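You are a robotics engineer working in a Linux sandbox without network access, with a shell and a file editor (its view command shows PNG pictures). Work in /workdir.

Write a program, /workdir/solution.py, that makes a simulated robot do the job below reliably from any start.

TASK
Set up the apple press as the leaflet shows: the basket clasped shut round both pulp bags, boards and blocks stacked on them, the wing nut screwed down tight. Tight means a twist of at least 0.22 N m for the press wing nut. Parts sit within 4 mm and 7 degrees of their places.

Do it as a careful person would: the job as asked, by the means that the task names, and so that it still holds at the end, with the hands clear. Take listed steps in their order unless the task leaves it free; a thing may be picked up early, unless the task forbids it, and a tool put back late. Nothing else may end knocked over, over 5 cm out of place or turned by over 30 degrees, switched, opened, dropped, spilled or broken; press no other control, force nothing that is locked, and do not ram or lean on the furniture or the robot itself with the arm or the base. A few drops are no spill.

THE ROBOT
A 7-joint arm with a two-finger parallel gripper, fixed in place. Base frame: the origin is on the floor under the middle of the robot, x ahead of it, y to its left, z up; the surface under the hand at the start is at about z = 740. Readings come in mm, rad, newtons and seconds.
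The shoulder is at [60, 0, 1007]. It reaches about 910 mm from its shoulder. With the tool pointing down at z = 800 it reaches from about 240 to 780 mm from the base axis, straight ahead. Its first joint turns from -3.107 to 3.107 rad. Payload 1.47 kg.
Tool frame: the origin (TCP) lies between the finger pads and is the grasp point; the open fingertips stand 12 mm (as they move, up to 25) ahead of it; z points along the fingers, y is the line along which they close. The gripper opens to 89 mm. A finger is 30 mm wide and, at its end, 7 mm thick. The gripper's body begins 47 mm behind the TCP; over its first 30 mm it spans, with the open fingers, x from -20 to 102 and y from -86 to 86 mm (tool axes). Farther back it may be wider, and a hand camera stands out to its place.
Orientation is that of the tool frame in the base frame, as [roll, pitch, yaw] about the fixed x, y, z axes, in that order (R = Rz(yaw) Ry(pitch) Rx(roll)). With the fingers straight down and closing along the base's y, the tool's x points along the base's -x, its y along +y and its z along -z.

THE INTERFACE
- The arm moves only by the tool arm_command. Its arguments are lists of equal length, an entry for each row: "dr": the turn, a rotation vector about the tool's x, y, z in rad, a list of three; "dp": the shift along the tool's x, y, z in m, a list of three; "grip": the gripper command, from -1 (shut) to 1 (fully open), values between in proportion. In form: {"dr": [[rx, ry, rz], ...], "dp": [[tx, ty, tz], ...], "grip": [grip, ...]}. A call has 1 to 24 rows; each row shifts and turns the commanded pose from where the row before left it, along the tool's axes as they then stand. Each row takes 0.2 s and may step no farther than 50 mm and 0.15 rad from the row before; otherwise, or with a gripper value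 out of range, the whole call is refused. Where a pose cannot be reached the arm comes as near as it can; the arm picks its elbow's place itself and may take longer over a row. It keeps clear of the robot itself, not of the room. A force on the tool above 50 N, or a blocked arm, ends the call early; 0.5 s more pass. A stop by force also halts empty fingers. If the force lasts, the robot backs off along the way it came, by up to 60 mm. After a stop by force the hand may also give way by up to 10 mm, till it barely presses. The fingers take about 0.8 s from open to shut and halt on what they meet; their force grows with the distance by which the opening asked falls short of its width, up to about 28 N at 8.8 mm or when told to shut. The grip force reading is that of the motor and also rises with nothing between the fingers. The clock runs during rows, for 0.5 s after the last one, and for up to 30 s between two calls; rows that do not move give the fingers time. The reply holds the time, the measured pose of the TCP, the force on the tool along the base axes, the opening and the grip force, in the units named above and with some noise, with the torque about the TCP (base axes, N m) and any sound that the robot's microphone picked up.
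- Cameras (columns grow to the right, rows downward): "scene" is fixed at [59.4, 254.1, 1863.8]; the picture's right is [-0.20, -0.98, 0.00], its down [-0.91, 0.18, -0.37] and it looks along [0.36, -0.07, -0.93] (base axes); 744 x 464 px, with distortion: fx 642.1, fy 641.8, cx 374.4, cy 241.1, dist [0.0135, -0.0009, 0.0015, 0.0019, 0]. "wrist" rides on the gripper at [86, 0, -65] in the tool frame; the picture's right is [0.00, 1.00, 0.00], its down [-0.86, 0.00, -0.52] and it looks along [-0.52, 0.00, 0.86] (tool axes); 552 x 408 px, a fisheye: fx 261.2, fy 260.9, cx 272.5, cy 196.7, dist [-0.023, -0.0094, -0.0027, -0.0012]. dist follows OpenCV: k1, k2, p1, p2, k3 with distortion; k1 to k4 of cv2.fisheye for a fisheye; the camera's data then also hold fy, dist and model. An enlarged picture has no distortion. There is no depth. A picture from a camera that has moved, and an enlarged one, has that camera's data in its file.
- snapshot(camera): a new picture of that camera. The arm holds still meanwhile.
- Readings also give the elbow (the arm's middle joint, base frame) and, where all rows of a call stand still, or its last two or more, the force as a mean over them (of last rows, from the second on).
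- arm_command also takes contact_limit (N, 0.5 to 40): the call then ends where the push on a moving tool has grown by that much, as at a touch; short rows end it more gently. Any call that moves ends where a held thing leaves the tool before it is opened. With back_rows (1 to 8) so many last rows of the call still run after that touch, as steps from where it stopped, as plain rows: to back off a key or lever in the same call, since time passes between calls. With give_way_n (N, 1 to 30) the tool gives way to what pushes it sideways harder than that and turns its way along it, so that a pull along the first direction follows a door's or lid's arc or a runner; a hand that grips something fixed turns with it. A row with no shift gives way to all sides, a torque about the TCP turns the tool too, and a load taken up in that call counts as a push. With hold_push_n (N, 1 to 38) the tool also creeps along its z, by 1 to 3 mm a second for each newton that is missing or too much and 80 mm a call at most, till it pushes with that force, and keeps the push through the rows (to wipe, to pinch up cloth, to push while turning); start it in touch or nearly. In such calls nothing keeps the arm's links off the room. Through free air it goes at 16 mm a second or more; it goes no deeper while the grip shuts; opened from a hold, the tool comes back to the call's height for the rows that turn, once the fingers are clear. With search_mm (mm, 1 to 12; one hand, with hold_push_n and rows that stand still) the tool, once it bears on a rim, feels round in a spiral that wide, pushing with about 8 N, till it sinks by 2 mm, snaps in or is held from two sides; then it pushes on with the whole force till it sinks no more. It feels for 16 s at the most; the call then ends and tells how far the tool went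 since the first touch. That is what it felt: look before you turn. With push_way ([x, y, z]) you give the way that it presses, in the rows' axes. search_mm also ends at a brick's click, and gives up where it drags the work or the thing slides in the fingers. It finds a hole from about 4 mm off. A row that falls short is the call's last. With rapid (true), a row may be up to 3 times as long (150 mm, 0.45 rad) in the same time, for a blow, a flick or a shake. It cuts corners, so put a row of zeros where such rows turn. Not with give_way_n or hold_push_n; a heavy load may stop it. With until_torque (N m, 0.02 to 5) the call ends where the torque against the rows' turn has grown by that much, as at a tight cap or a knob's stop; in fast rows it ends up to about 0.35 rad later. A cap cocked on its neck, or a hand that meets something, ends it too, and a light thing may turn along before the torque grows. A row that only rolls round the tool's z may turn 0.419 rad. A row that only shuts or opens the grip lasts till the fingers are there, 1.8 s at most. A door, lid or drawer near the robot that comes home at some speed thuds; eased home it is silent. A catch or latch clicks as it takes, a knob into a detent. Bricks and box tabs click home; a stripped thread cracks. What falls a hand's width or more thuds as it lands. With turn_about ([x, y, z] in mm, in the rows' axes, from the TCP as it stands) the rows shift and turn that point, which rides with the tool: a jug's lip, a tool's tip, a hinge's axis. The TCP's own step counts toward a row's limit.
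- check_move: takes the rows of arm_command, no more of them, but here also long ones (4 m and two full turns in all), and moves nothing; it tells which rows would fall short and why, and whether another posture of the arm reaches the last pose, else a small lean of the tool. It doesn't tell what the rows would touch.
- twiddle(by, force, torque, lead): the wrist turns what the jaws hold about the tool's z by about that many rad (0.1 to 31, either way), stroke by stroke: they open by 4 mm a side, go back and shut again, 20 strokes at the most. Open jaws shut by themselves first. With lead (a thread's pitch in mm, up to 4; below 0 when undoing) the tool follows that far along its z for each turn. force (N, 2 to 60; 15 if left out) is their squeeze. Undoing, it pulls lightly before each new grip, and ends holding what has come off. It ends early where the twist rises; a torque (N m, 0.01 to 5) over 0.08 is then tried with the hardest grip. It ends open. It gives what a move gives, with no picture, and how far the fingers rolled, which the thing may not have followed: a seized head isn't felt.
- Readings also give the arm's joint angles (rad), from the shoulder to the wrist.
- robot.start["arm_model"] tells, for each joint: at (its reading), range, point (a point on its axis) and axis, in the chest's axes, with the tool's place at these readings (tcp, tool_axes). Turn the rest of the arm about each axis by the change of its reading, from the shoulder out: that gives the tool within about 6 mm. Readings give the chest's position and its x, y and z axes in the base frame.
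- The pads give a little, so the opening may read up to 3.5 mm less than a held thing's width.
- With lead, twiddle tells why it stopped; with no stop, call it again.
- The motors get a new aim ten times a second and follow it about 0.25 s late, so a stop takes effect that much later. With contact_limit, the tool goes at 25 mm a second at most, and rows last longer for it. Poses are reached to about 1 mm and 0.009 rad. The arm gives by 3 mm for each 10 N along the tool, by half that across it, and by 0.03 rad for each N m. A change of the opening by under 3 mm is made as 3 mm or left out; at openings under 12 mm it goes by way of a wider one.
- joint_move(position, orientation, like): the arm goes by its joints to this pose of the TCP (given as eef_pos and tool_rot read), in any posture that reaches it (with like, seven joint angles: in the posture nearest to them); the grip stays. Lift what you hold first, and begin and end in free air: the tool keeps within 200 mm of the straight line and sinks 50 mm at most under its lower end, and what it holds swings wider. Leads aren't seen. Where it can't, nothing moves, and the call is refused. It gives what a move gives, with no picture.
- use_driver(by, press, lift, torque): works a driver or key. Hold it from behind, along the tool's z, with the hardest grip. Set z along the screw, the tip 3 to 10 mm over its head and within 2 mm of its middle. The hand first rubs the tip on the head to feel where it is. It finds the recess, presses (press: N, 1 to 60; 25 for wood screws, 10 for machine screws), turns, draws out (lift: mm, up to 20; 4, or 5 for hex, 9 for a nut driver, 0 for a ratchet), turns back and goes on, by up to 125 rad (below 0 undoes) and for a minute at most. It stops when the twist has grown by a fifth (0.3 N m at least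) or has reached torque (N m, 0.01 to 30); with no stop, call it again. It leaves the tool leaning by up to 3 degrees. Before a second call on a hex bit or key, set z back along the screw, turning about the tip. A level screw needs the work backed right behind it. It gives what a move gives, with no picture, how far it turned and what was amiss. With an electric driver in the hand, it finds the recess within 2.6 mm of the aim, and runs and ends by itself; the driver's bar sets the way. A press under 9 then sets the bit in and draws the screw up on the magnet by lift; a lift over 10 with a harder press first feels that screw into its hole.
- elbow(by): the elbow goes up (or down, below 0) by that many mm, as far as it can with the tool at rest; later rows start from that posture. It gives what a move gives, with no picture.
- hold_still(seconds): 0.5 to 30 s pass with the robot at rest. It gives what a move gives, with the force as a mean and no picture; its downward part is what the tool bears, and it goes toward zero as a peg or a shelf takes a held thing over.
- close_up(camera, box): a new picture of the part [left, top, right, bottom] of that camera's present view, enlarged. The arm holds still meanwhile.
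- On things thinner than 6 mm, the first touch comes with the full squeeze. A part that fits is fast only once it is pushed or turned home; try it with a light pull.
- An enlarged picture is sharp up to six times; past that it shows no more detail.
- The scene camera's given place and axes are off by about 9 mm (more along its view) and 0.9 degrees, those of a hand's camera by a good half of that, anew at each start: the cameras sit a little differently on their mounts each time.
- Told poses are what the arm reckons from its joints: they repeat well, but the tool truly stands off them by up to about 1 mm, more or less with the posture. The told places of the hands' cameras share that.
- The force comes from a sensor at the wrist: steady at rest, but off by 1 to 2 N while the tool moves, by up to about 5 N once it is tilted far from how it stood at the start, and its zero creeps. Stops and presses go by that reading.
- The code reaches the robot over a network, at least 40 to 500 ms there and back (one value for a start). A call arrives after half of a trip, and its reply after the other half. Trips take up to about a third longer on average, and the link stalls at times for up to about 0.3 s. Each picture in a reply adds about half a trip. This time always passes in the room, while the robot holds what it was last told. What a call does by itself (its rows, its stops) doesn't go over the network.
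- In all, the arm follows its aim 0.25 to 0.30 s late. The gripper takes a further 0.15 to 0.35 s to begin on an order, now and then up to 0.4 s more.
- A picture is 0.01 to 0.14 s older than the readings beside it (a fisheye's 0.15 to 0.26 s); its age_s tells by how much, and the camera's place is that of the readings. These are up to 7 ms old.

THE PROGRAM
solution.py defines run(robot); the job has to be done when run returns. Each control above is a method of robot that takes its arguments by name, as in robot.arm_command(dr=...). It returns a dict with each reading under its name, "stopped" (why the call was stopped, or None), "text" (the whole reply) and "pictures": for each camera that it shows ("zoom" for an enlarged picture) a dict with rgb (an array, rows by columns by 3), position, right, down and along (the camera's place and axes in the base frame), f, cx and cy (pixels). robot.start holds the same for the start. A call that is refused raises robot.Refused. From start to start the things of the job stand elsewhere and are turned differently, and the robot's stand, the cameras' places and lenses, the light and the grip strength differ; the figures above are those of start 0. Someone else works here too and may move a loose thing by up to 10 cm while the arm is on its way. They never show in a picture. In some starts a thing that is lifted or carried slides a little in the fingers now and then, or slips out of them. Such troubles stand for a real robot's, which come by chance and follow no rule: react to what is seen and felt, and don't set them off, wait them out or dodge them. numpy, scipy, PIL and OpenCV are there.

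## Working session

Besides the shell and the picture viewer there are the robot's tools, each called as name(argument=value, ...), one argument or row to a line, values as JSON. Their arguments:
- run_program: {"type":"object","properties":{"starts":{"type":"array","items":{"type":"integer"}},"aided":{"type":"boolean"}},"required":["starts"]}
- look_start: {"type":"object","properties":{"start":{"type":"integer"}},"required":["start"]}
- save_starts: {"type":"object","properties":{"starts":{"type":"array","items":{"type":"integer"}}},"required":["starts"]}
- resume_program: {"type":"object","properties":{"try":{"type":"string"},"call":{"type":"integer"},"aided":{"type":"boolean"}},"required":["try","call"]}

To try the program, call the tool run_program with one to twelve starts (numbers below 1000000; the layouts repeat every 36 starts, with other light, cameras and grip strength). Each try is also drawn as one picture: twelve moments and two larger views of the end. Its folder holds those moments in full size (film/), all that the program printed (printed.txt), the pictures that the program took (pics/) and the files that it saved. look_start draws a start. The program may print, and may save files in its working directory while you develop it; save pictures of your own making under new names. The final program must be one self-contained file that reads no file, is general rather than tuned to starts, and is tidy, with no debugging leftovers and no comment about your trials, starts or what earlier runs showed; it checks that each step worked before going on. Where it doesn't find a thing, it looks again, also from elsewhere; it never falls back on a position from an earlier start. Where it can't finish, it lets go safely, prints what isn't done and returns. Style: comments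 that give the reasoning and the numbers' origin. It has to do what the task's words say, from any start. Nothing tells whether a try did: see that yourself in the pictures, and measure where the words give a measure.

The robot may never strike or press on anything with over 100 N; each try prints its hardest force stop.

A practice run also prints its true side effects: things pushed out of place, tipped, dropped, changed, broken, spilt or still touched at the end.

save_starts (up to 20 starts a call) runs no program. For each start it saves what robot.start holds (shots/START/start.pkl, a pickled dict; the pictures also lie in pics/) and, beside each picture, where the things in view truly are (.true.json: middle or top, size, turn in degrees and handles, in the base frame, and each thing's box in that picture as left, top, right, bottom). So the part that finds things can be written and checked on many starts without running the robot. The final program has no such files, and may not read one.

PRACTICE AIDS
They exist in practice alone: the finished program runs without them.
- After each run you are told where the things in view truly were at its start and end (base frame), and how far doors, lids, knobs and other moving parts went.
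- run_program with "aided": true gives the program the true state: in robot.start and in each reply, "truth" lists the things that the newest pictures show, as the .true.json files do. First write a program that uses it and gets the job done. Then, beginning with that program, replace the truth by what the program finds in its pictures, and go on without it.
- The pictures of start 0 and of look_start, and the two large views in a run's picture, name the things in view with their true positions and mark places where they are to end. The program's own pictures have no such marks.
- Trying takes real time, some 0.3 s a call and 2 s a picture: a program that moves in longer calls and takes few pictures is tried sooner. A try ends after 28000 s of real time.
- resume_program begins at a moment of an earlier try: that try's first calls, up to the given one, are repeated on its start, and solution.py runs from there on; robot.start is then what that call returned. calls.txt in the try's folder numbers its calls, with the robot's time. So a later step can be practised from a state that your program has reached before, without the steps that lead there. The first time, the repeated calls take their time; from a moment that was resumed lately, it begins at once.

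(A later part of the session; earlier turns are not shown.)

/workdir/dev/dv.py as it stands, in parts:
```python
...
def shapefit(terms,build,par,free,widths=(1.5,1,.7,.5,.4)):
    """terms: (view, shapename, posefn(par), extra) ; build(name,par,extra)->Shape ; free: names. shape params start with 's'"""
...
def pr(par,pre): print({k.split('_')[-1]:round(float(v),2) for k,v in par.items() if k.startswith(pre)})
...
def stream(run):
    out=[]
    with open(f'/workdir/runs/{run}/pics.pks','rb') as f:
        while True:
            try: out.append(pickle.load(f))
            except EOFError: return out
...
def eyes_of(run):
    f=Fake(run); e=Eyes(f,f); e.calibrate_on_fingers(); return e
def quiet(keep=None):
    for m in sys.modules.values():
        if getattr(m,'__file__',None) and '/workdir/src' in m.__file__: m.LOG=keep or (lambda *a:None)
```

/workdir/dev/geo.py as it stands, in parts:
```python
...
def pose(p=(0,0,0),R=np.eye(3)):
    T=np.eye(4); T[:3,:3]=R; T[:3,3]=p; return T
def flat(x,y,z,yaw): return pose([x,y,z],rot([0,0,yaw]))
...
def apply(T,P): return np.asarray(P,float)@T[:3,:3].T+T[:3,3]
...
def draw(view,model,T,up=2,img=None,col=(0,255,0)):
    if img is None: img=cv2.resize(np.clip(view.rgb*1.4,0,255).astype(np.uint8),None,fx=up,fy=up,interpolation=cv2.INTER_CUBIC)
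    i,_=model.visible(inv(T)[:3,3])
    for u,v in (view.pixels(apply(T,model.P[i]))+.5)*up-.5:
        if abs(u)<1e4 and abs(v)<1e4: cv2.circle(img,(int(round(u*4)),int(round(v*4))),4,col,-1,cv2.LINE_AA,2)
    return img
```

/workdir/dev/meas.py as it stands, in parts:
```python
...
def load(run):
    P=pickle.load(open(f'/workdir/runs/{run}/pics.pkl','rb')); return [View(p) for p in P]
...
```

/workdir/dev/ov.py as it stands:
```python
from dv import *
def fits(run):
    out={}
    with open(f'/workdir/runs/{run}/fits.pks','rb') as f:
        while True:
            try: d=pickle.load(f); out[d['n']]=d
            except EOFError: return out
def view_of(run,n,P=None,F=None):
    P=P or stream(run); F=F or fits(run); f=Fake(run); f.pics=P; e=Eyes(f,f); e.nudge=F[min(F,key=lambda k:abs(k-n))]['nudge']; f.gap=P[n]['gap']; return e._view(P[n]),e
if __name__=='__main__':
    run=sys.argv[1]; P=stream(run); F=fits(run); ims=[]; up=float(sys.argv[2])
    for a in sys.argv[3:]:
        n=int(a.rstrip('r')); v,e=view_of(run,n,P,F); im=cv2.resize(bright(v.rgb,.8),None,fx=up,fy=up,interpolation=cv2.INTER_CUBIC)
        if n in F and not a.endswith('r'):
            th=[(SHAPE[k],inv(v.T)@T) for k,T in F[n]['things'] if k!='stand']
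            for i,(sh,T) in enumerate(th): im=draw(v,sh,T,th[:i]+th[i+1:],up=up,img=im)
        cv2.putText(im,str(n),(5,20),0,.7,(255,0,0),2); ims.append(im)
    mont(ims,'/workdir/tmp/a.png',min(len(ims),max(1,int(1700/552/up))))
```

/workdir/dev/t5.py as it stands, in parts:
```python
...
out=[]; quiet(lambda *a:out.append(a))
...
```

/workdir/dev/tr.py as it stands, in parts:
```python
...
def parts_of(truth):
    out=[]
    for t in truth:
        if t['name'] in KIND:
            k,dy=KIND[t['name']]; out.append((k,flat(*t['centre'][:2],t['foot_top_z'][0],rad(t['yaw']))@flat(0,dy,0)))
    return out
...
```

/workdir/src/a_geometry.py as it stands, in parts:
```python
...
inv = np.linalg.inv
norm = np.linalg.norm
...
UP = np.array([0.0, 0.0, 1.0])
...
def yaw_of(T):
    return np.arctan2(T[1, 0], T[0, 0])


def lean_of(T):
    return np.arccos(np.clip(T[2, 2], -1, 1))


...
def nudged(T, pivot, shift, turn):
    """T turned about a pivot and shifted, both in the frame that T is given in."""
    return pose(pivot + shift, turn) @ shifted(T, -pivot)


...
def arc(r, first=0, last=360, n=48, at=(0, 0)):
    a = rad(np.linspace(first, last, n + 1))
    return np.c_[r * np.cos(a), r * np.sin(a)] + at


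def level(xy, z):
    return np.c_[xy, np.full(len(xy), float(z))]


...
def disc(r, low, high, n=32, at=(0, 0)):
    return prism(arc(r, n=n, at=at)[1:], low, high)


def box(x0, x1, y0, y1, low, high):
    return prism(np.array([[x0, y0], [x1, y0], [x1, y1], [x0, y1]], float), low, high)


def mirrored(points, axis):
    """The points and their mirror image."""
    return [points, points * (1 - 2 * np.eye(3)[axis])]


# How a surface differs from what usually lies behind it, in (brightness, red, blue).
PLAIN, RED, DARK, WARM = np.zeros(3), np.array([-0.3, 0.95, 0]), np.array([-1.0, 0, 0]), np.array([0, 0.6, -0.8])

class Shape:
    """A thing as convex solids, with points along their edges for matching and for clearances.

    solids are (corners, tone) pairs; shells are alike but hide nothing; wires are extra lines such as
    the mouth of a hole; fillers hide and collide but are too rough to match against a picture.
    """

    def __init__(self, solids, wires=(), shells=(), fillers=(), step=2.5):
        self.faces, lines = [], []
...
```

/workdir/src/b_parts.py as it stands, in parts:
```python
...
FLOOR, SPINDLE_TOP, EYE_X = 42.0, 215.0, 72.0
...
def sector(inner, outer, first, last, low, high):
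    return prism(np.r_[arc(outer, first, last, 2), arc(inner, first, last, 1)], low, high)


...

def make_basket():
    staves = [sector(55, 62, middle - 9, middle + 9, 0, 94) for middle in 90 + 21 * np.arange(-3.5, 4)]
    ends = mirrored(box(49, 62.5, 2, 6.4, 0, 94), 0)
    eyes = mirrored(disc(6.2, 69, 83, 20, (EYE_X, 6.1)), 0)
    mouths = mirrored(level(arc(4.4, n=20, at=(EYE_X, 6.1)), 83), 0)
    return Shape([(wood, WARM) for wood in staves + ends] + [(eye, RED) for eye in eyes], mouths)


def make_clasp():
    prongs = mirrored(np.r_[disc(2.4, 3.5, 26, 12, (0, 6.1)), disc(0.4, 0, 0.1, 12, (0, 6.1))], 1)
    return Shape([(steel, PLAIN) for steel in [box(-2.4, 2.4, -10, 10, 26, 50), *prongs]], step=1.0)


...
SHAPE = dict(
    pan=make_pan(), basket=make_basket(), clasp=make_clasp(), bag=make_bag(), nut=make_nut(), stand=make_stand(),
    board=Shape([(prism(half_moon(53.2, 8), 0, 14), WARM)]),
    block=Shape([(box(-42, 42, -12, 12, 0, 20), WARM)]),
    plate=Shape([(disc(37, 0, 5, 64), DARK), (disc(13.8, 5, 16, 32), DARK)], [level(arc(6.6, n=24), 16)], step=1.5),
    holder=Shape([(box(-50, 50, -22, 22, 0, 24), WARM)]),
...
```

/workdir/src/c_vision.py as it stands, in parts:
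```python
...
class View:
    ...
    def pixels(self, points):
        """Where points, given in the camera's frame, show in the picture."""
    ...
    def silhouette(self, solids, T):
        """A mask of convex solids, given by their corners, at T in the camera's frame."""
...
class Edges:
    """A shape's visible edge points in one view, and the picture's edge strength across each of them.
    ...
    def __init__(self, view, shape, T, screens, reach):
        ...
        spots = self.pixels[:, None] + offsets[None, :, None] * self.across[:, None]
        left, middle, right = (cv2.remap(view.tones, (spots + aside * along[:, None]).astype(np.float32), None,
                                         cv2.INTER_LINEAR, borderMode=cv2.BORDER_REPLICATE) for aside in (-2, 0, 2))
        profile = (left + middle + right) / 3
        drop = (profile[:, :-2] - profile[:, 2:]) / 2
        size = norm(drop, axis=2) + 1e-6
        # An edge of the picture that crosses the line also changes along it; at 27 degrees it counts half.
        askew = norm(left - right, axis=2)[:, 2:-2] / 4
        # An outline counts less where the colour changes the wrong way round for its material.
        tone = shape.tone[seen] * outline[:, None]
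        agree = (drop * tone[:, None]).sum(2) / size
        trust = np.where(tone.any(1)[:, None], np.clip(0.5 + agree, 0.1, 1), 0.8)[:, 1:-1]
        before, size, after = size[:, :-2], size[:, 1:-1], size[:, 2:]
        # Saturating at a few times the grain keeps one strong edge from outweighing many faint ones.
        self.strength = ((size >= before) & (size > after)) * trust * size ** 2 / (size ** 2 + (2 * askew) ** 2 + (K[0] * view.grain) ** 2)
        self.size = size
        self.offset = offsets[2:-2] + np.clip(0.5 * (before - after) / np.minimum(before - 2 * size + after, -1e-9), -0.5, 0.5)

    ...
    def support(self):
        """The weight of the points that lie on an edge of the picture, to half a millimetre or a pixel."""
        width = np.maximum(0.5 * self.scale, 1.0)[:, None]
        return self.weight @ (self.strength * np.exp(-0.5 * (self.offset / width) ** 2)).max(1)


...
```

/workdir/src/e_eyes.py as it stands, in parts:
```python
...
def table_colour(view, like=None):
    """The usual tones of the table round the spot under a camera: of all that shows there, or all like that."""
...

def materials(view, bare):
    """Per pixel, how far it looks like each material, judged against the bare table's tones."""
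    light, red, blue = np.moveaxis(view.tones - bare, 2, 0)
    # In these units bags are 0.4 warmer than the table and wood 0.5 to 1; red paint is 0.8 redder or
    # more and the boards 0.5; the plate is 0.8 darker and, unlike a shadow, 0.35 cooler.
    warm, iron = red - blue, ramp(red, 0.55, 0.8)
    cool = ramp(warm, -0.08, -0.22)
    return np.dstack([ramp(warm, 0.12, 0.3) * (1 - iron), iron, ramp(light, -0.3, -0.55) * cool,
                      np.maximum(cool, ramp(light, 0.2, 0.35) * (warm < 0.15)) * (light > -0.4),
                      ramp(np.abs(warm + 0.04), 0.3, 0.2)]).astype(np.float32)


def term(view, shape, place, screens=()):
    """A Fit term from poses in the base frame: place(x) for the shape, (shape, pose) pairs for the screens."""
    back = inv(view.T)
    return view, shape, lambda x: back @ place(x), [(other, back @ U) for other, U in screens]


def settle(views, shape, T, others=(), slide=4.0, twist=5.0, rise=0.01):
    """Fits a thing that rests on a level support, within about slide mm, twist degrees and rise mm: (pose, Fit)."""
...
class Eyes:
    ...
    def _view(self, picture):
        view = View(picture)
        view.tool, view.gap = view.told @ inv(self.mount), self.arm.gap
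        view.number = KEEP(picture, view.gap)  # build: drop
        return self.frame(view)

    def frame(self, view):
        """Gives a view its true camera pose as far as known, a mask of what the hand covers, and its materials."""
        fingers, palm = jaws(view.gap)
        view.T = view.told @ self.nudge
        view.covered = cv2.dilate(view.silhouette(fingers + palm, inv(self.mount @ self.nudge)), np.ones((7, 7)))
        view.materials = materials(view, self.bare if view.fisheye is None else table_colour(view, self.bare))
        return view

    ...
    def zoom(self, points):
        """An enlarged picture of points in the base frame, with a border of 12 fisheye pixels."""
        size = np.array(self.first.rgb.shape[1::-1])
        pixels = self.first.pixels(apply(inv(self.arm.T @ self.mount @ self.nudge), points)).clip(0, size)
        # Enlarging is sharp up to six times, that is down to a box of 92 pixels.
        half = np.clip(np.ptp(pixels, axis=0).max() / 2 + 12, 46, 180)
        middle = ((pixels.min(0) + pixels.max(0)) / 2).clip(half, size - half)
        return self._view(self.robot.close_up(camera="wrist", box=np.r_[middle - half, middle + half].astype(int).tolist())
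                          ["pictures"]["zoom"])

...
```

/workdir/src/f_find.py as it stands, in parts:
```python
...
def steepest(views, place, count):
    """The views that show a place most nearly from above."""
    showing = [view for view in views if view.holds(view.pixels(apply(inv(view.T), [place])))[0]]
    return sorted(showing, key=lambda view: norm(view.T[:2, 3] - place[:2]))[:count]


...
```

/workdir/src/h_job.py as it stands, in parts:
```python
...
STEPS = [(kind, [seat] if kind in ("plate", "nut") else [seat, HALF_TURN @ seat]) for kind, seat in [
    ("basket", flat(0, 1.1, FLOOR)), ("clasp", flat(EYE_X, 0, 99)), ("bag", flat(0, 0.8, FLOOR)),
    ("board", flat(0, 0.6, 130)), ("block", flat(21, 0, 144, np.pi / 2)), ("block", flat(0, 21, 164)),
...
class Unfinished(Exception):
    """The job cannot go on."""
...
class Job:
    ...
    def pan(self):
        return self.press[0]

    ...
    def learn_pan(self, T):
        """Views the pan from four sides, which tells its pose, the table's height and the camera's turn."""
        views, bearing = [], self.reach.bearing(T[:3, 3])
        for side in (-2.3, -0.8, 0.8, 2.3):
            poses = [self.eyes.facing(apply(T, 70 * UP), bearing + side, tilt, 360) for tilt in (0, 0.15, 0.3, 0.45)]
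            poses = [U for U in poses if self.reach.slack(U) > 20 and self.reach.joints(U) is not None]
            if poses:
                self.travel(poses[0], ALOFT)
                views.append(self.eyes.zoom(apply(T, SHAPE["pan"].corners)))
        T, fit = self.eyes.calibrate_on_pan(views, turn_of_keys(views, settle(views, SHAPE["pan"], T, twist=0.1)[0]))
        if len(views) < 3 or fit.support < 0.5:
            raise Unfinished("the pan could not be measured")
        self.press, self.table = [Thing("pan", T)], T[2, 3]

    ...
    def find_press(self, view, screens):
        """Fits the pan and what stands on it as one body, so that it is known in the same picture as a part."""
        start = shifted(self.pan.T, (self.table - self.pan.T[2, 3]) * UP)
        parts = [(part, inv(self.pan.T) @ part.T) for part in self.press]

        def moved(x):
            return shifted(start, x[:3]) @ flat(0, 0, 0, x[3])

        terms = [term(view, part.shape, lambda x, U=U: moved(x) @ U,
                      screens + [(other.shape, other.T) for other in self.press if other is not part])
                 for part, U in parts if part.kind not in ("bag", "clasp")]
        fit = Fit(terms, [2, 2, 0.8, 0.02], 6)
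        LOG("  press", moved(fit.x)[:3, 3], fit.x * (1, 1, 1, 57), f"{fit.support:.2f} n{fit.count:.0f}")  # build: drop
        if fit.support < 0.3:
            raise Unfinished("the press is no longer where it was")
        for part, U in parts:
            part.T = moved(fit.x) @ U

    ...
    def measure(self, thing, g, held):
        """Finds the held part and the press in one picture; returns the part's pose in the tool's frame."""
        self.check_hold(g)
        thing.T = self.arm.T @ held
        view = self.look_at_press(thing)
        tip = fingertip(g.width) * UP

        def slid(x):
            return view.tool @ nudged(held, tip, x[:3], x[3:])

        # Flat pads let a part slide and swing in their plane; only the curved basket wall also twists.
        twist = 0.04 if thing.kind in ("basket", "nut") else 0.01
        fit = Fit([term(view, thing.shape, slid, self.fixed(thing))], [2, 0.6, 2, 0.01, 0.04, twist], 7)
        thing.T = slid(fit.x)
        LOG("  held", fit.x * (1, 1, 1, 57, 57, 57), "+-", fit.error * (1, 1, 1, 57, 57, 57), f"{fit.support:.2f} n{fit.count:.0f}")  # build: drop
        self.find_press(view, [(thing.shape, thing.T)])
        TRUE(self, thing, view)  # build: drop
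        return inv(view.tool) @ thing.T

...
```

View /workdir/tmp/a.png

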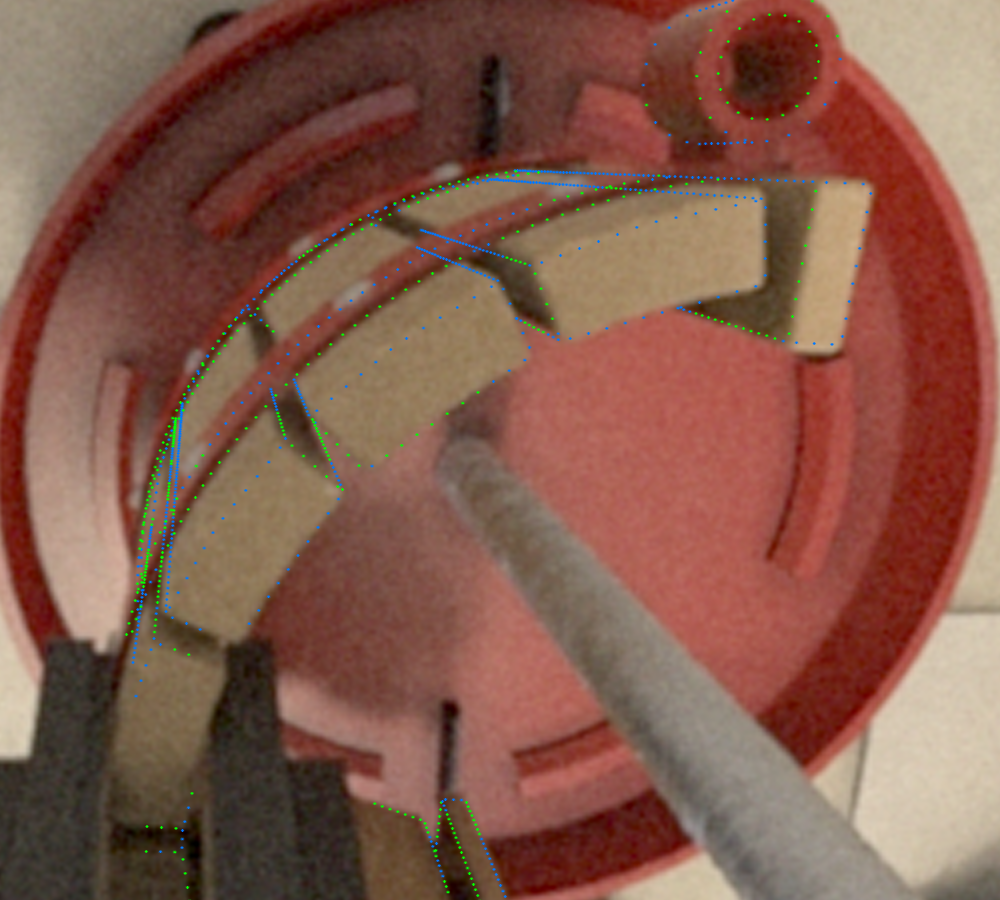

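```bash
cd /workdir/dev; export OMP_NUM_THREADS=1 OPENBLAS_NUM_THREADS=1; cat > m19.py <<'E'
from ov import *
from b_parts import sector
quiet()
run='015_start2'; P=stream(run); F=fits(run)
V={n:view_of(run,n,P,F)[0] for n in range(17,29)}
par,held=pickle.load(open('/workdir/tmp/bas2.pkl','rb'))
def build(name,p,extra):
    g=lambda k:p['sb_'+k]
    staves=[sector(g('ri'),g('ro'),m-g('hw'),m+g('hw'),0,94) for m in 90+g('pitch')*np.arange(-3.5,4)]
    ends=mirrored(box(g('x0'),g('x1'),g('y0'),g('y1'),0,g('eh')),0)
    eyes=mirrored(disc(g('er'),g('e0'),g('e1'),20,(g('ex'),g('ey'))),0)
    mouths=mirrored(level(arc(g('mr'),n=20,at=(g('ex'),g('ey'))),g('e1')),0)
    hoops=[level(arc(g('hr'),8,172,32),g(k)) for k in ('h0','h1','h2','h3')]
    return Shape([(w,WARM) for w in staves+ends]+[(e,RED) for e in eyes],mouths+hoops,step=1.5)
par.update(sb_x0=48.7,sb_y0=2,sb_y1=6.4,sb_ri=54.8,sb_ey=6.1,sb_h2=64,sb_h3=80,sb_h0=10,sb_eh=94,sb_hw=8.6,sb_pitch=20.5,sb_e1=83)
for i in range(6): par[f'h{i}']=0
par['h1']=-.6
terms=[(V[n],'b',lambda p,n=n:inv(V[n].T)@V[n].tool@held@pose([p[f'h{i}'] for i in range(3)],[p[f'h{i}']*.01 for i in range(3,6)]),0) for n in (19,20,21,22)]
bs=[T for k,T in F[18]['things'] if k=='basket']
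for j,T in enumerate(bs):
  for n in (17,18):
    T,_=settle([V[n]],build('b',par,0),T,slide=3,twist=3)
    for i in 'xya': par[f'b{j}{n}{i}']=0
    terms.append((V[n],'b',lambda p,n=n,j=j,T=T:inv(V[n].T)@T@flat(p[f'b{j}{n}x'],p[f'b{j}{n}y'],p['tz'],.01*p[f'b{j}{n}a']),0))
par['tz']=0
par=shapefit(terms,build,par,[k for k in par if k[0]!='s'],widths=(1.2,1,.8))
par=shapefit(terms,build,par,list(par),widths=(1.2,1,.8,.7,.5,.4,.4)); pr(par,'sb'); pr(par,'h'); pr(par,'tz')
m=build('b',par,0); ims=[]
for v,_,pf,_ in terms:
    e=Edges(v,m,pf(par),(),1.5); print(round(e.support()/e.weight.sum(),2),end=' ')
T=V[21].T@terms[2][2](par); tr=min((t for t in P[21]['truth'] if t['name']=='basket half'),key=lambda t:norm(np.array(t['centre'])-T[:3,3]))
print(apply(T,(0,31,47))-tr['centre'],np.degrees(yaw_of(T)).round(1),tr['yaw'],np.degrees(lean_of(T)).round(1),tr['tilt'])
a=draw(V[21],m,terms[2][2](par),up=4)[350:1250,200:1200]; b=draw(V[18],m,terms[-1][2](par),up=4); b=draw(V[18],m,terms[-3][2](par),up=4,img=b)[450:1350,550:1250]
cv2.imwrite('/workdir/tmp/a.png',np.hstack([a,b])[...,::-1])
E
python m19.py
```

```text
median miss 0.387
median miss 0.218
{'ri': 55.09, 'ro': 62.85, 'hw': 8.88, 'pitch': 20.38, 'x0': 49.6, 'x1': 62.52, 'y0': 2.2, 'y1': 6.66, 'er': 6.3, 'e0': 68.9, 'e1': 81.9, 'ex': 72.06, 'ey': 6.5, 'mr': 4.29, 'hr': 64.12, 'h0': 21.04, 'h1': 21.24, 'h2': 64.3, 'h3': 86.14, 'eh': 94.11}
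{'h0': -0.43, 'h1': -0.92, 'h2': -0.46, 'h3': -0.32, 'h4': 0.42, 'h5': 0.74}
{'tz': 0.37}
0.31 0.36 0.38 0.36 0.47 0.41 0.48 0.44 [ 1.7 -2.3 -0.5] 87.3 87.0 2.0 1
```

View /workdir/tmp/a.png

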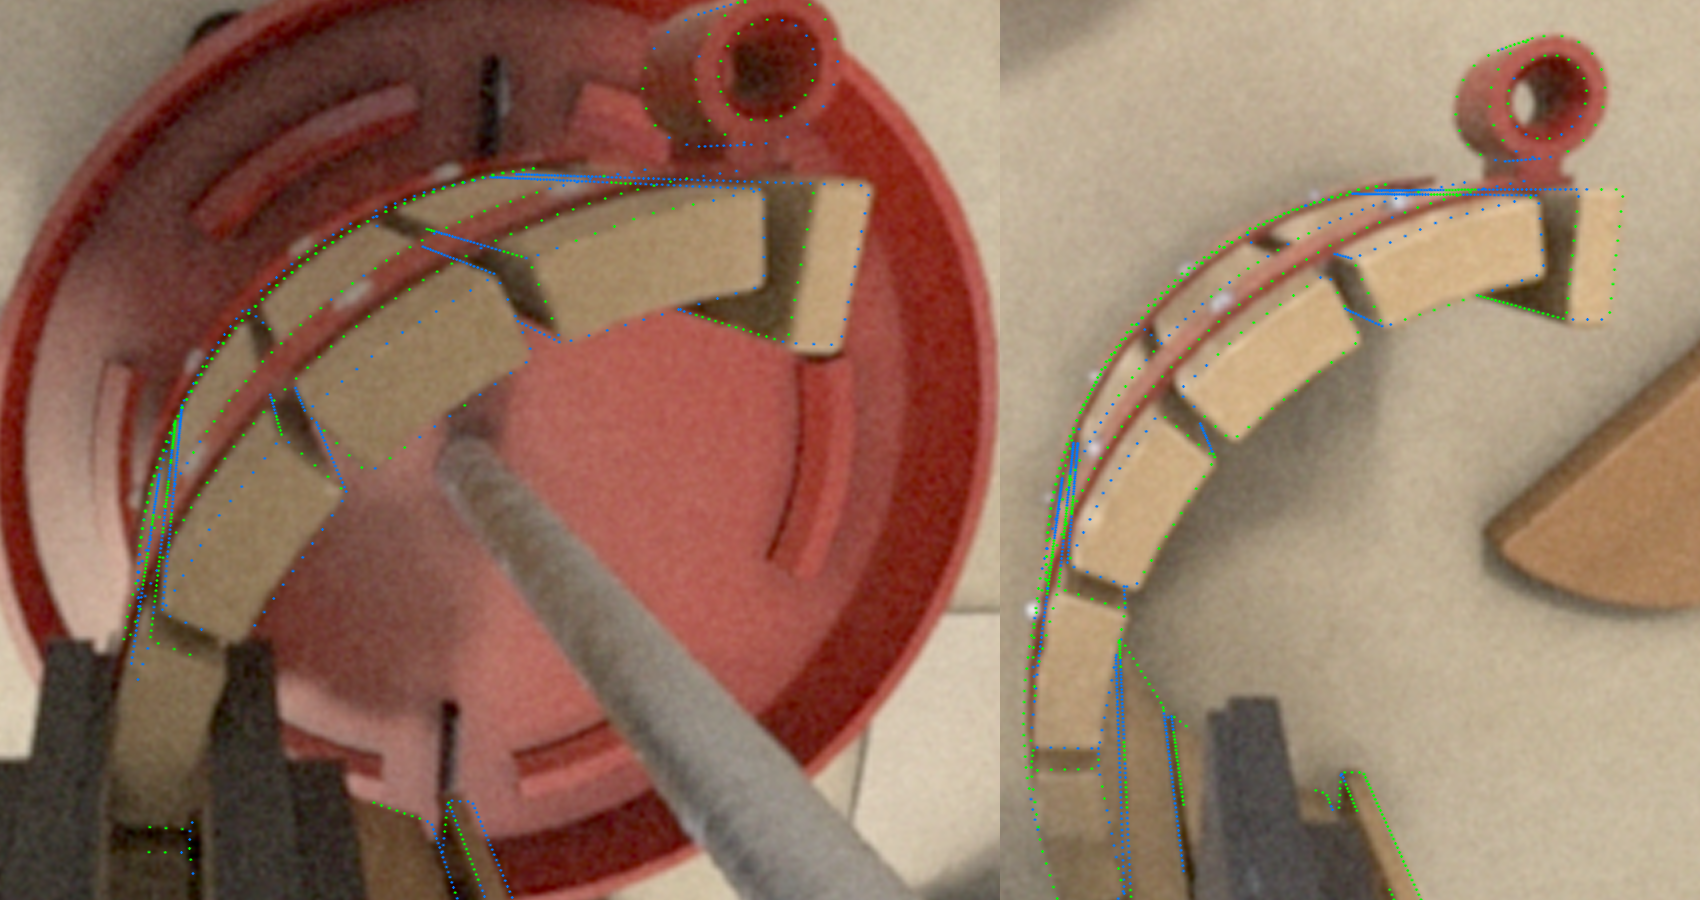

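```bash
cd /workdir/dev; export OMP_NUM_THREADS=1 OPENBLAS_NUM_THREADS=1; python - <<'E'
s=open('m19.py').read()
s=s.replace("    hoops=[level(arc(g('hr'),8,172,32),g(k)) for k in ('h0','h1','h2','h3')]\n    return Shape([(w,WARM) for w in staves+ends]+[(e,RED) for e in eyes],mouths+hoops,step=1.5)",
"    m=Shape([(w,WARM) for w in staves+ends]+[(e,RED) for e in eyes],mouths,step=1.5); m.drawn&=~((m.owner>=0)&(m.owner<10)&(norm(m.points[:,:2],axis=1)>61.2)&((m.owner<8)|(m.points[:,1]>5)&(m.points[:,2]<93))); return m")
s=s.replace("for i in range(6): par[f'h{i}']=0","for i in range(6): par[f'h{i}']=0\nfor k in ('hr','h0','h1','h2','h3'): del par['sb_'+k]")
open('m20.py','w').write(s)
E
python m20.py
```

```text
median miss 0.267
median miss 0.137
{'ri': 54.99, 'ro': 62.0, 'hw': 8.9, 'pitch': 20.41, 'x0': 49.5, 'x1': 62.63, 'y0': 2.11, 'y1': 6.54, 'er': 6.26, 'e0': 68.63, 'e1': 81.73, 'ex': 72.01, 'ey': 6.5, 'mr': 4.42, 'eh': 93.78}
{'h0': 0.0, 'h1': 0.26, 'h2': 0.26, 'h3': 0.03, 'h4': 0.11, 'h5': -0.01}
{'tz': 0.55}
0.26 0.34 0.36 0.33 0.45 0.41 0.48 0.48 [ 0.7 -1.7  0.3] 86.9 87.0 1.7 1
```

View /workdir/tmp/a.png

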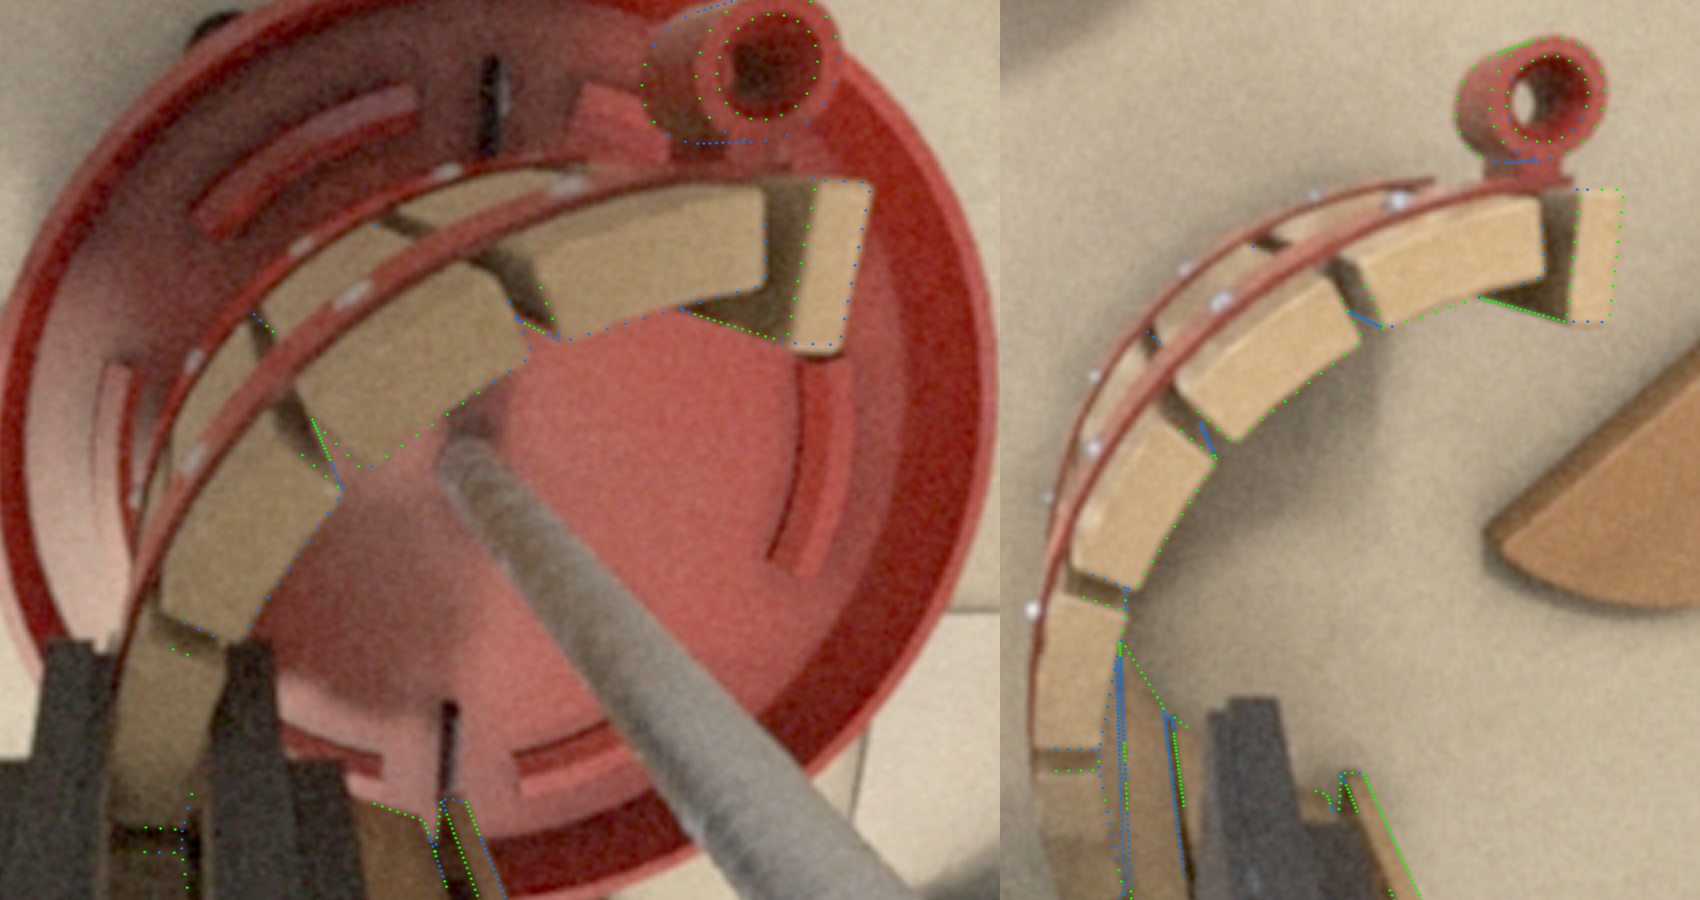

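```bash
cd /workdir/dev; export OMP_NUM_THREADS=1 OPENBLAS_NUM_THREADS=1; cat t5.py; cat > m21.py <<'E'
from ov import *
from tr import parts_of
quiet()
for s in (1,5,8,18,7,21):
    run=f'013_start{s}'; e=eyes_of(run); P=stream(run); tr=pickle.load(open(f'/workdir/runs/{run}/truth.pkl','rb'))
    V=[e._view(p) for p in P[4:] if p.get('model')=='fisheye']; out={}
    for k,T in parts_of(tr):
        m=apply(T,SHAPE[k].middle)
        for v in steepest(V,m,1):
            sil=cv2.erode(v.silhouette(SHAPE[k].solids,inv(v.T)@T),np.ones((3,3)))>v.covered
            if sil.sum()>5: out.setdefault(k,[]).append(np.median(v.tones[sil],axis=0)-table_colour(v,e.bare))
    print(s,round(float(V[0].grain),3),*[f"{k} {np.mean(x,axis=0).round(1)}" for k,x in sorted(out.items()) if k!='clasp'])
E
python m21.py | sed -E 's/ +/ /g'
```

```text
from dv import *
from tr import parts_of,holder_of
out=[]; quiet(lambda *a:out.append(a))
I=[np.eye(4)]
for s in map(int,sys.argv[2:]):
    run=f'{sys.argv[1]}_start{s}'
    e=eyes_of(run); V=[e.look() for _ in range(9)]; t1=time.time(); tr=pickle.load(open(f'../runs/{run}/truth.pkl','rb')); tp=parts_of(tr); tp+=[('holder',holder_of(tp)[0][1])]
    c=Chart(V,740,table_colour(e.first,740),(-250,-750),(1050,1050)); c.keep_to_table()
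    pan=pick_out(c,[('pan',1,I)],[])[0]; Z=[e.look() for _ in range(4)]; out.clear()
    pan.T=turn_of_keys(Z,settle(Z,SHAPE['pan'],pan.T,twist=.1)[0]); pan.T,fit=e.calibrate_on_pan(Z,pan.T); tpan=[T for k,T in tp if k=='pan'][0]
    txt=[f'{out[0][1]}{out[0][2]} pan {pan.T[:3,3]-tpan[:3,3]} {np.degrees(wrap(2*(yaw_of(pan.T)-yaw_of(tpan))))/2:.1f} {fit.support:.2f}']
    V=[e.frame(v) for v in V]; c=Chart(V,pan.T[2,3],table_colour(e.first,740),(-250,-750),(1050,1050)); c.keep_to_table(); out.clear()
    st=find_stands(c,V[1::2]); txt+=[f'{o[1][:2].round()} {o[2]}' for o in out]; out.clear(); c.leave_out(pan,st)
    known=pick_out(c,[(k,n,I) for k,n in dict(basket=2,bag=2,holder=1,board=2,nut=1,plate=1,block=4).items()],st+[pan])
    for o in out:
        k=o[1]; er=min([norm(o[2]-apply(T,SHAPE[k].middle)) for k2,T in tp if k2==k] or [0]); ok='found' in o[0]
        if not(ok and er<7 and o[5]>1.1): txt.append(f"{'' if ok else '-'}{k} e{er:.0f} {o[4].round()}={o[5]}")
    print(s,collections.Counter(k for k,T in tp if k not in('pan','clasp'))-collections.Counter(t.kind for t in known),'; '.join(txt),round(time.time()-t1))
1 0.016 bag [-0. 0.1 -0.2] basket [-0.6 0.3 -0.3] block [-0. 0.2 -0.3] board [-0.4 0.5 -0.4] nut [-0.4 0.9 0. ] pan [-0.8 1.6 0.1] plate [-1. -0.1 0.3]
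5 0.018 bag [ 0.3 0.1 -0.2] basket [-0.2 0.2 -0.3] block [ 0.1 0.1 -0.2] board [-0.1 0.4 -0.4] nut [-0.3 1. 0.1] pan [-0.2 0.9 0.2] plate [-0.6 -0.1 0.3]
8 0.022 bag [-0.1 0.2 -0.3] basket [-0.7 0.3 -0.4] block [-0.1 0.2 -0.3] board [-0.4 0.5 -0.4] nut [-0.3 0.6 0.1] pan [-0.7 1.4 0.1] plate [-0.9 -0.1 0.2]
18 0.02 bag [-0.2 0.1 -0.3] basket [-0.4 0.3 -0.3] block [-0. 0.3 -0.3] board [-0.4 0.5 -0.4] nut [-0.6 1.1 0. ] pan [-0.9 1.5 0.1] plate [-0.9 -0.1 0.3]
7 0.015 bag [-0. 0.2 -0.3] basket [-0.5 0.3 -0.3] block [-0.1 0.3 -0.3] board [-0.4 0.5 -0.4] nut [-0.5 0.9 0.1] pan [-0.7 1.4 0.1] plate [-1.2 -0. 0.3]
21 0.015 bag [-0.1 0.2 -0.3] basket [-0.5 0.3 -0.3] block [-0.1 0.3 -0.3] board [-0.4 0.5 -0.4] nut [-0.6 1. 0. ] pan [-0.7 1.4 0.1] plate [-0.9 -0.1 0.3]
```

```bash
cd /workdir; python - <<'E'
s=open('src/a_geometry.py').read()
old=s[s.index("# How a surface differs"):s.index("class Shape:")]
s=s.replace(old,'''# How the materials differ from the table in the logarithms of brightness, redness and blueness (measured).
PLAIN, WARM, BROWN, RED, DARK = np.array([[0, 0, 0], [-0.1, 0.3, -0.3], [-0.35, 0.5, -0.4], [-0.6, 1.2, 0.1], [-1.1, 0, 0.2]])


''')
open('src/a_geometry.py','w').write(s)
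s=open('src/c_vision.py').read()
old=s[s.index("        # An outline counts less"):s.index("        before, size, after")]
new='''        # An outline counts less where the step from the outside does not lead toward its material's colour.
        tone = shape.tone[seen, None]
        toward = (view.bare + tone - profile[:, 4:]) * (outline[:, None, None] & tone.any(2, keepdims=True))
        toward /= np.maximum(norm(toward, axis=2, keepdims=True), 0.35)
        agree = (drop[:, 1:-1] * toward).sum(2) / size[:, 1:-1]
        trust = np.clip(0.8 - 0.3 * norm(toward, axis=2) + agree, 0.1, 1)
'''
s=s.replace(old,new).replace("K=[3]\n","").replace("K[0] * view.grain","2.5 * view.grain")
open('src/c_vision.py','w').write(s)
s=open('src/e_eyes.py').read()
s=s.replace('''        view.materials = materials(view, self.bare if view.fisheye is None else table_colour(view, self.bare))
''','''        view.bare = self.bare if view.fisheye is None else table_colour(view, self.bare)
        view.materials = materials(view)
''')
s=s.replace("def materials(view, bare):","def materials(view):").replace("view.tones - bare, 2, 0","view.tones - view.bare, 2, 0")
open('src/e_eyes.py','w').write(s)
s=open('src/b_parts.py').read()
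old=s[s.index("def make_basket"):s.index("def make_clasp")]
new='''def make_basket():
    staves = [sector(55, 62, middle - 8.8, middle + 8.8, 0, 94) for middle in 90 + 20.45 * np.arange(-3.5, 4)]
    ends = mirrored(box(49.2, 62.6, 2, 6.4, 0, 94), 0)
    eyes = mirrored(disc(6.25, 68.5, 82, 20, (EYE_X, 6.3)), 0)
    mouths = mirrored(level(arc(4.4, n=20, at=(EYE_X, 6.3)), 82), 0)
    shape = Shape([(wood, WARM) for wood in staves + ends] + [(eye, RED) for eye in eyes], mouths, step=2.0)
    # The staves' outer edges run too close to the hoops to be told from them.
    shape.drawn &= (norm(shape.points[:, :2], axis=1) < 61.2) | (shape.points[:, 1] < 5) | (np.abs(shape.points[:, 0]) > 64)
    return shape


'''
s=s.replace(old,new).replace("0, 14), WARM)]),","0, 14), BROWN)]),")
open('src/b_parts.py','w').write(s)
E
cd dev; export OMP_NUM_THREADS=1 OPENBLAS_NUM_THREADS=1; python m20.py
```

```text
median miss 0.307
median miss 0.152
{'ri': 55.06, 'ro': 62.0, 'hw': 8.9, 'pitch': 20.38, 'x0': 49.48, 'x1': 62.93, 'y0': 2.13, 'y1': 6.79, 'er': 6.3, 'e0': 68.92, 'e1': 81.75, 'ex': 71.98, 'ey': 6.64, 'mr': 4.44, 'eh': 94.07}
{'h0': 0.08, 'h1': 0.04, 'h2': 0.27, 'h3': -0.0, 'h4': 0.04, 'h5': 0.05}
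{'tz': 0.5}
0.53 0.56 0.61 0.58 0.56 0.62 0.62 0.63 [ 0.9 -1.7  0.3] 86.9 87.0 1.7 1
```

View /workdir/tmp/a.png

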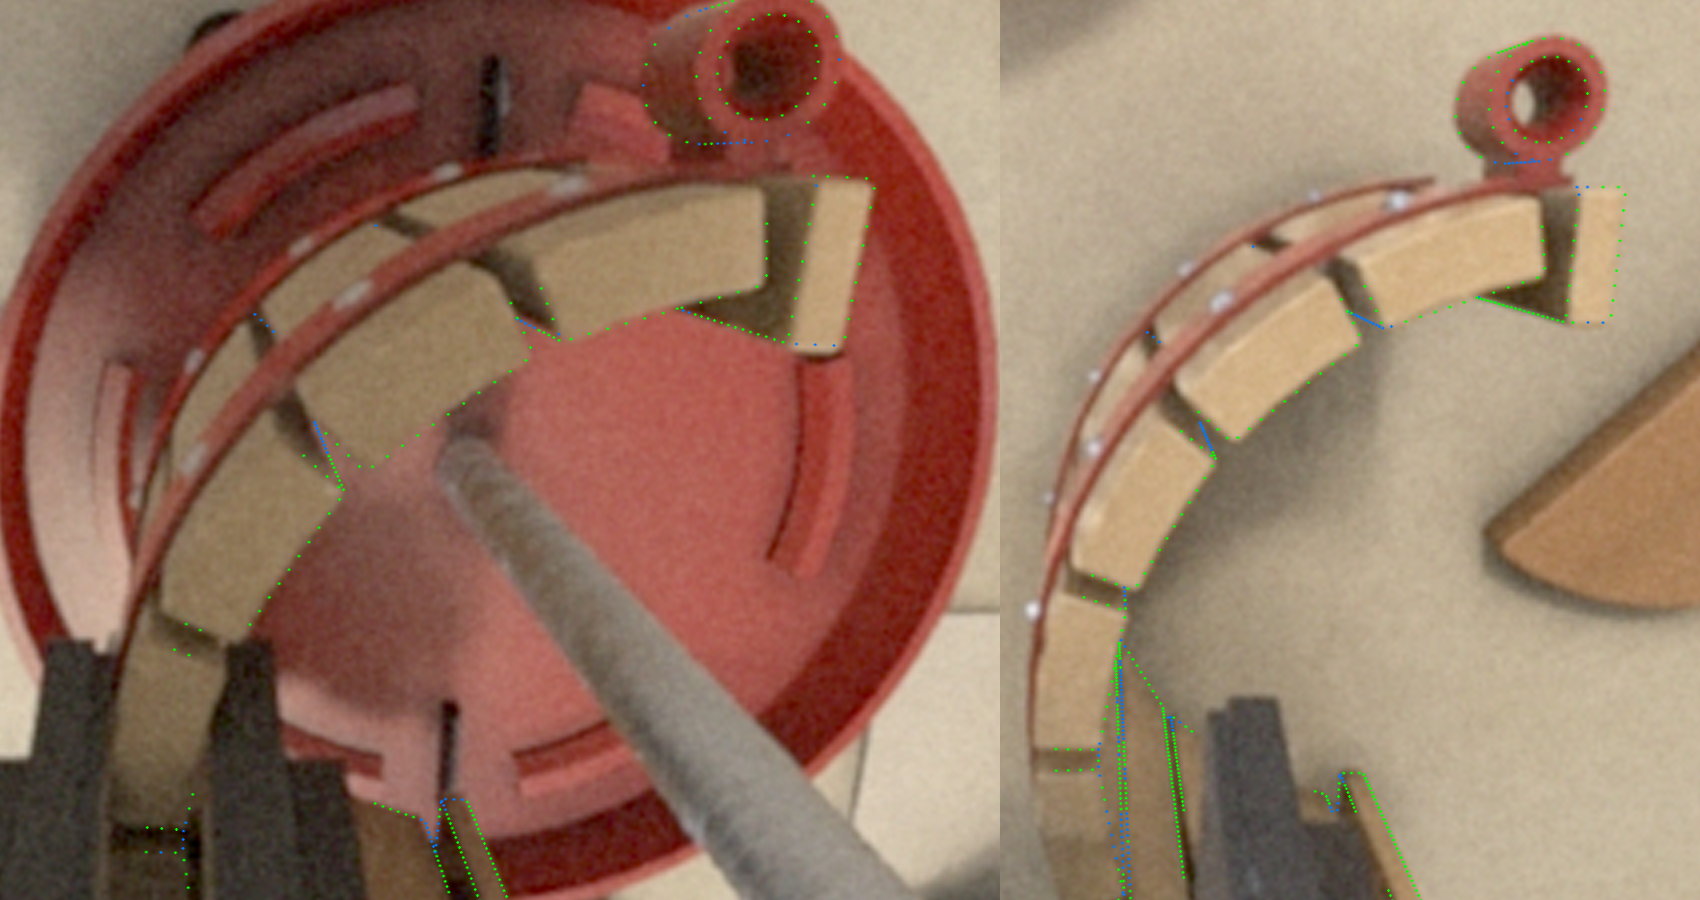

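```bash
cd /workdir; sed -i 's/middle - 8.8, middle + 8.8, 0, 94) for middle in 90 + 20.45/middle - 8.85, middle + 8.85, 0, 94) for middle in 90 + 20.4/; s/box(49.2, 62.6, 2, 6.4, 0, 94)/box(49.3, 62.8, 2, 6.6, 0, 94)/; s/(EYE_X, 6.3)/(EYE_X, 6.4)/g' src/b_parts.py; sed -i 's/flat(EYE_X, 0, 99)/flat(EYE_X, 0, 98)/' src/h_job.py
cd dev; export OMP_NUM_THREADS=1 OPENBLAS_NUM_THREADS=1; cat > m22.py <<'E'
from ov import *
quiet()
run='015_start2'; P=stream(run); F=fits(run); par,held=pickle.load(open('/workdir/tmp/bas2.pkl','rb')); rng=np.random.default_rng(0)
for n in (19,20,21,24,28):
    v=view_of(run,n,P,F)[0]; tip=25*UP; res=[]; pan=[T for k,T in F[n]['things'] if k=='pan'][0]
    for k in range(12):
        d=rng.normal(size=6)*[1.5,.5,1.5,.01,.03,.02]; h=nudged(held,tip,d[:3],d[3:])
        slid=lambda x: v.tool@nudged(h,tip,x[:3],x[3:])
        fit=Fit([term(v,SHAPE['basket'],slid,[(SHAPE['pan'],pan)])],[2,.6,2,.012,.04,.03],7); res.append((fit.support,slid(fit.x)))
    res.sort(key=lambda r:-r[0]); T=res[0][1]; tr=min((t for t in P[n]['truth'] if t['name']=='basket half'),key=lambda t:norm(np.array(t['centre'])-T[:3,3]))
    pan[2,3]=739.5; pan,f2=settle([v],SHAPE['pan'],pan,[(SHAPE['basket'],T)],slide=2,twist=1,rise=.6)
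    print(n,np.array([r[0] for r in res]).round(2),apply(T,(0,31,47))-tr['centre'],np.degrees(yaw_of(T)).round(1),tr['yaw'],np.degrees(lean_of(T)).round(1),tr['tilt'],pan[:3,3],round(f2.support,2))
E
python m22.py &
sed -i 's/Chart(V,740,table_colour(e.first,740),/Chart(V,740,/; s/Chart(V,pan.T\[2,3\],table_colour(e.first,740),/Chart(V,pan.T[2,3],/' t5.py; python t5.py 013 1 5 8 18 7 21 | sed -E 's/ +/ /g'; wait
```

```text
19 [0.5 0.5 0.5 0.5 0.5 0.5 0.5 0.5 0.5 0.5 0.5 0.5] [ 0.3 -1.4 -0. ] 87.2 87.0 0.6 1 [559.   -1.5 739.6] 0.49
20 [0.6 0.6 0.6 0.6 0.6 0.6 0.6 0.6 0.6 0.6 0.6 0.6] [ 0.9 -1.9 -0.2] 88.3 89.0 2.7 3 [560.1  -1.4 739.7] 0.44
21 [0.6 0.6 0.6 0.6 0.6 0.6 0.6 0.6 0.6 0.6 0.6 0.6] [ 0.8 -1.6  0.2] 87.0 87.0 1.6 1 [560.   -1.6 739.8] 0.63
24 [0.6 0.6 0.6 0.6 0.6 0.6 0.6 0.6 0.6 0.6 0.6 0.6] [ 0.8 -1.5  0.4] 88.1 88.0 2.6 3 [560.2  -1.7 739.6] 0.45
28 [0.6 0.6 0.6 0.6 0.6 0.6 0.6 0.6 0.6 0.6 0.6 0.6] [ 0.3 -1.   0.4] 87.5 88.0 2.6 3 [560.4  -1.4 739.6] 0.44
1 Counter() [-1.1 2.2 5.5][-1.3 1. -2.6] pan [-0. 1.8 0.7] 0.0 0.55; [797. 574.] 135 0.41 688; [258. 856.] -48 0.36 311; bag e5 [73. 46.]=1.05; basket e3 [74. 39.]=1.01; -holder e20 [60. 42.]=0.9; basket e4 [59. 33.]=0.82 88
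5 Counter({'block': 1}) [ 3.2 -0. -3.7][-0.2 -0.6 0.2] pan [ 1.1 0. -0.5] 0.8 0.59; [804. 505.] 135 0.35 711; [321. 740.] -46 0.30 380; block e3 [69. 57.]=1.09; holder e4 [70. 55.]=1.08; plate e3 [72. 49.]=1.06; block e5 [65. 59.]=1.06; nut e4 [72. 45.]=1.04; basket e3 [80. 30.]=1.01 83
8 Counter() [-5.9 4.4 -3.8][ 0.8 -0.5 -0.8] pan [ 0.8 0.1 -0.3] 0.2 0.60; [ 875. -162.] 90 0.35 618; [707. 366.] -89 0.31 560; nut e2 [59. 62.]=1.02 83
18 Counter() [1. 5.9 8.5][ 3.1 1.5 -0.3] pan [ 0.1 0.8 -0.9] 0.2 0.58; [ 874. -108.] 90 0.31 644; [689. 377.] -93 0.24 563; basket e3 [86. 32.]=1.08; basket e4 [85. 30.]=1.07; block e3 [74. 45.]=1.06; holder e4 [64. 55.]=1.03; bag e3 [77. 34.]=1.01 84
7 Counter() [4.9 0.5 0.9][-1. -1.6 -0.1] pan [-0.4 0. -1.2] 0.0 0.60; [701. 185.] -90 0.45 561; [ 874. -311.] 90 0.41 513; nut e2 [69. 55.]=1.08 97
21 Counter() [-1.6 3.4 17.1][-1.3 -1.3 -1.2] pan [ 1.5 -0.6 -0.3] -0.0 0.63; [874. 434.] 135 0.42 691; [416. 647.] -45 0.39 457; basket e1 [78. 41.]=1.07; nut e4 [64. 58.]=1.05; basket e3 [77. 39.]=1.05 104
```

```bash
cd /workdir; python - <<'E'
s=open('src/e_eyes.py').read()
s=s.replace('''        pixels = self.first.pixels(apply(inv(self.arm.T @ self.mount @ self.nudge), points)).clip(0, size)
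''','''        pixels = self.first.pixels(apply(inv(self.arm.T @ self.mount @ self.nudge), points)).clip(0, size)
        # Nothing shows below the palm's edge.
        palm = self.first.pixels(apply(inv(self.mount @ self.nudge), [(25, 0, -47)]))[0, 1]
        pixels[:, 1] = np.minimum(pixels[:, 1], palm)
''')
open('src/e_eyes.py','w').write(s)
s=open('src/h_job.py').read()
s=s.replace("fit = Fit(terms, [2, 2, 0.8, 0.02], 6)","fit = Fit(terms, [2, 2, 0.5, 0.02], 6)").replace("if fit.support < 0.3:\n            raise Unfinished(\"the press","if fit.support < 0.2:\n            raise Unfinished(\"the press")
s=s.replace("twist = 0.04 if","twist = 0.03 if").replace("[2, 0.6, 2, 0.01, 0.04, twist]","[2, 0.6, 2, 0.012, 0.04, twist]")
open('src/h_job.py','w').write(s)
s=open('src/e_eyes.py').read()
s=s.replace("fit.support < 0.5","fit.support < 0.4")
open('src/e_eyes.py','w').write(s)
E
sed -i 's/len(views) < 3 or fit.support < 0.5/len(views) < 3 or fit.support < 0.4/' src/h_job.py
```

```text
(no output)
```

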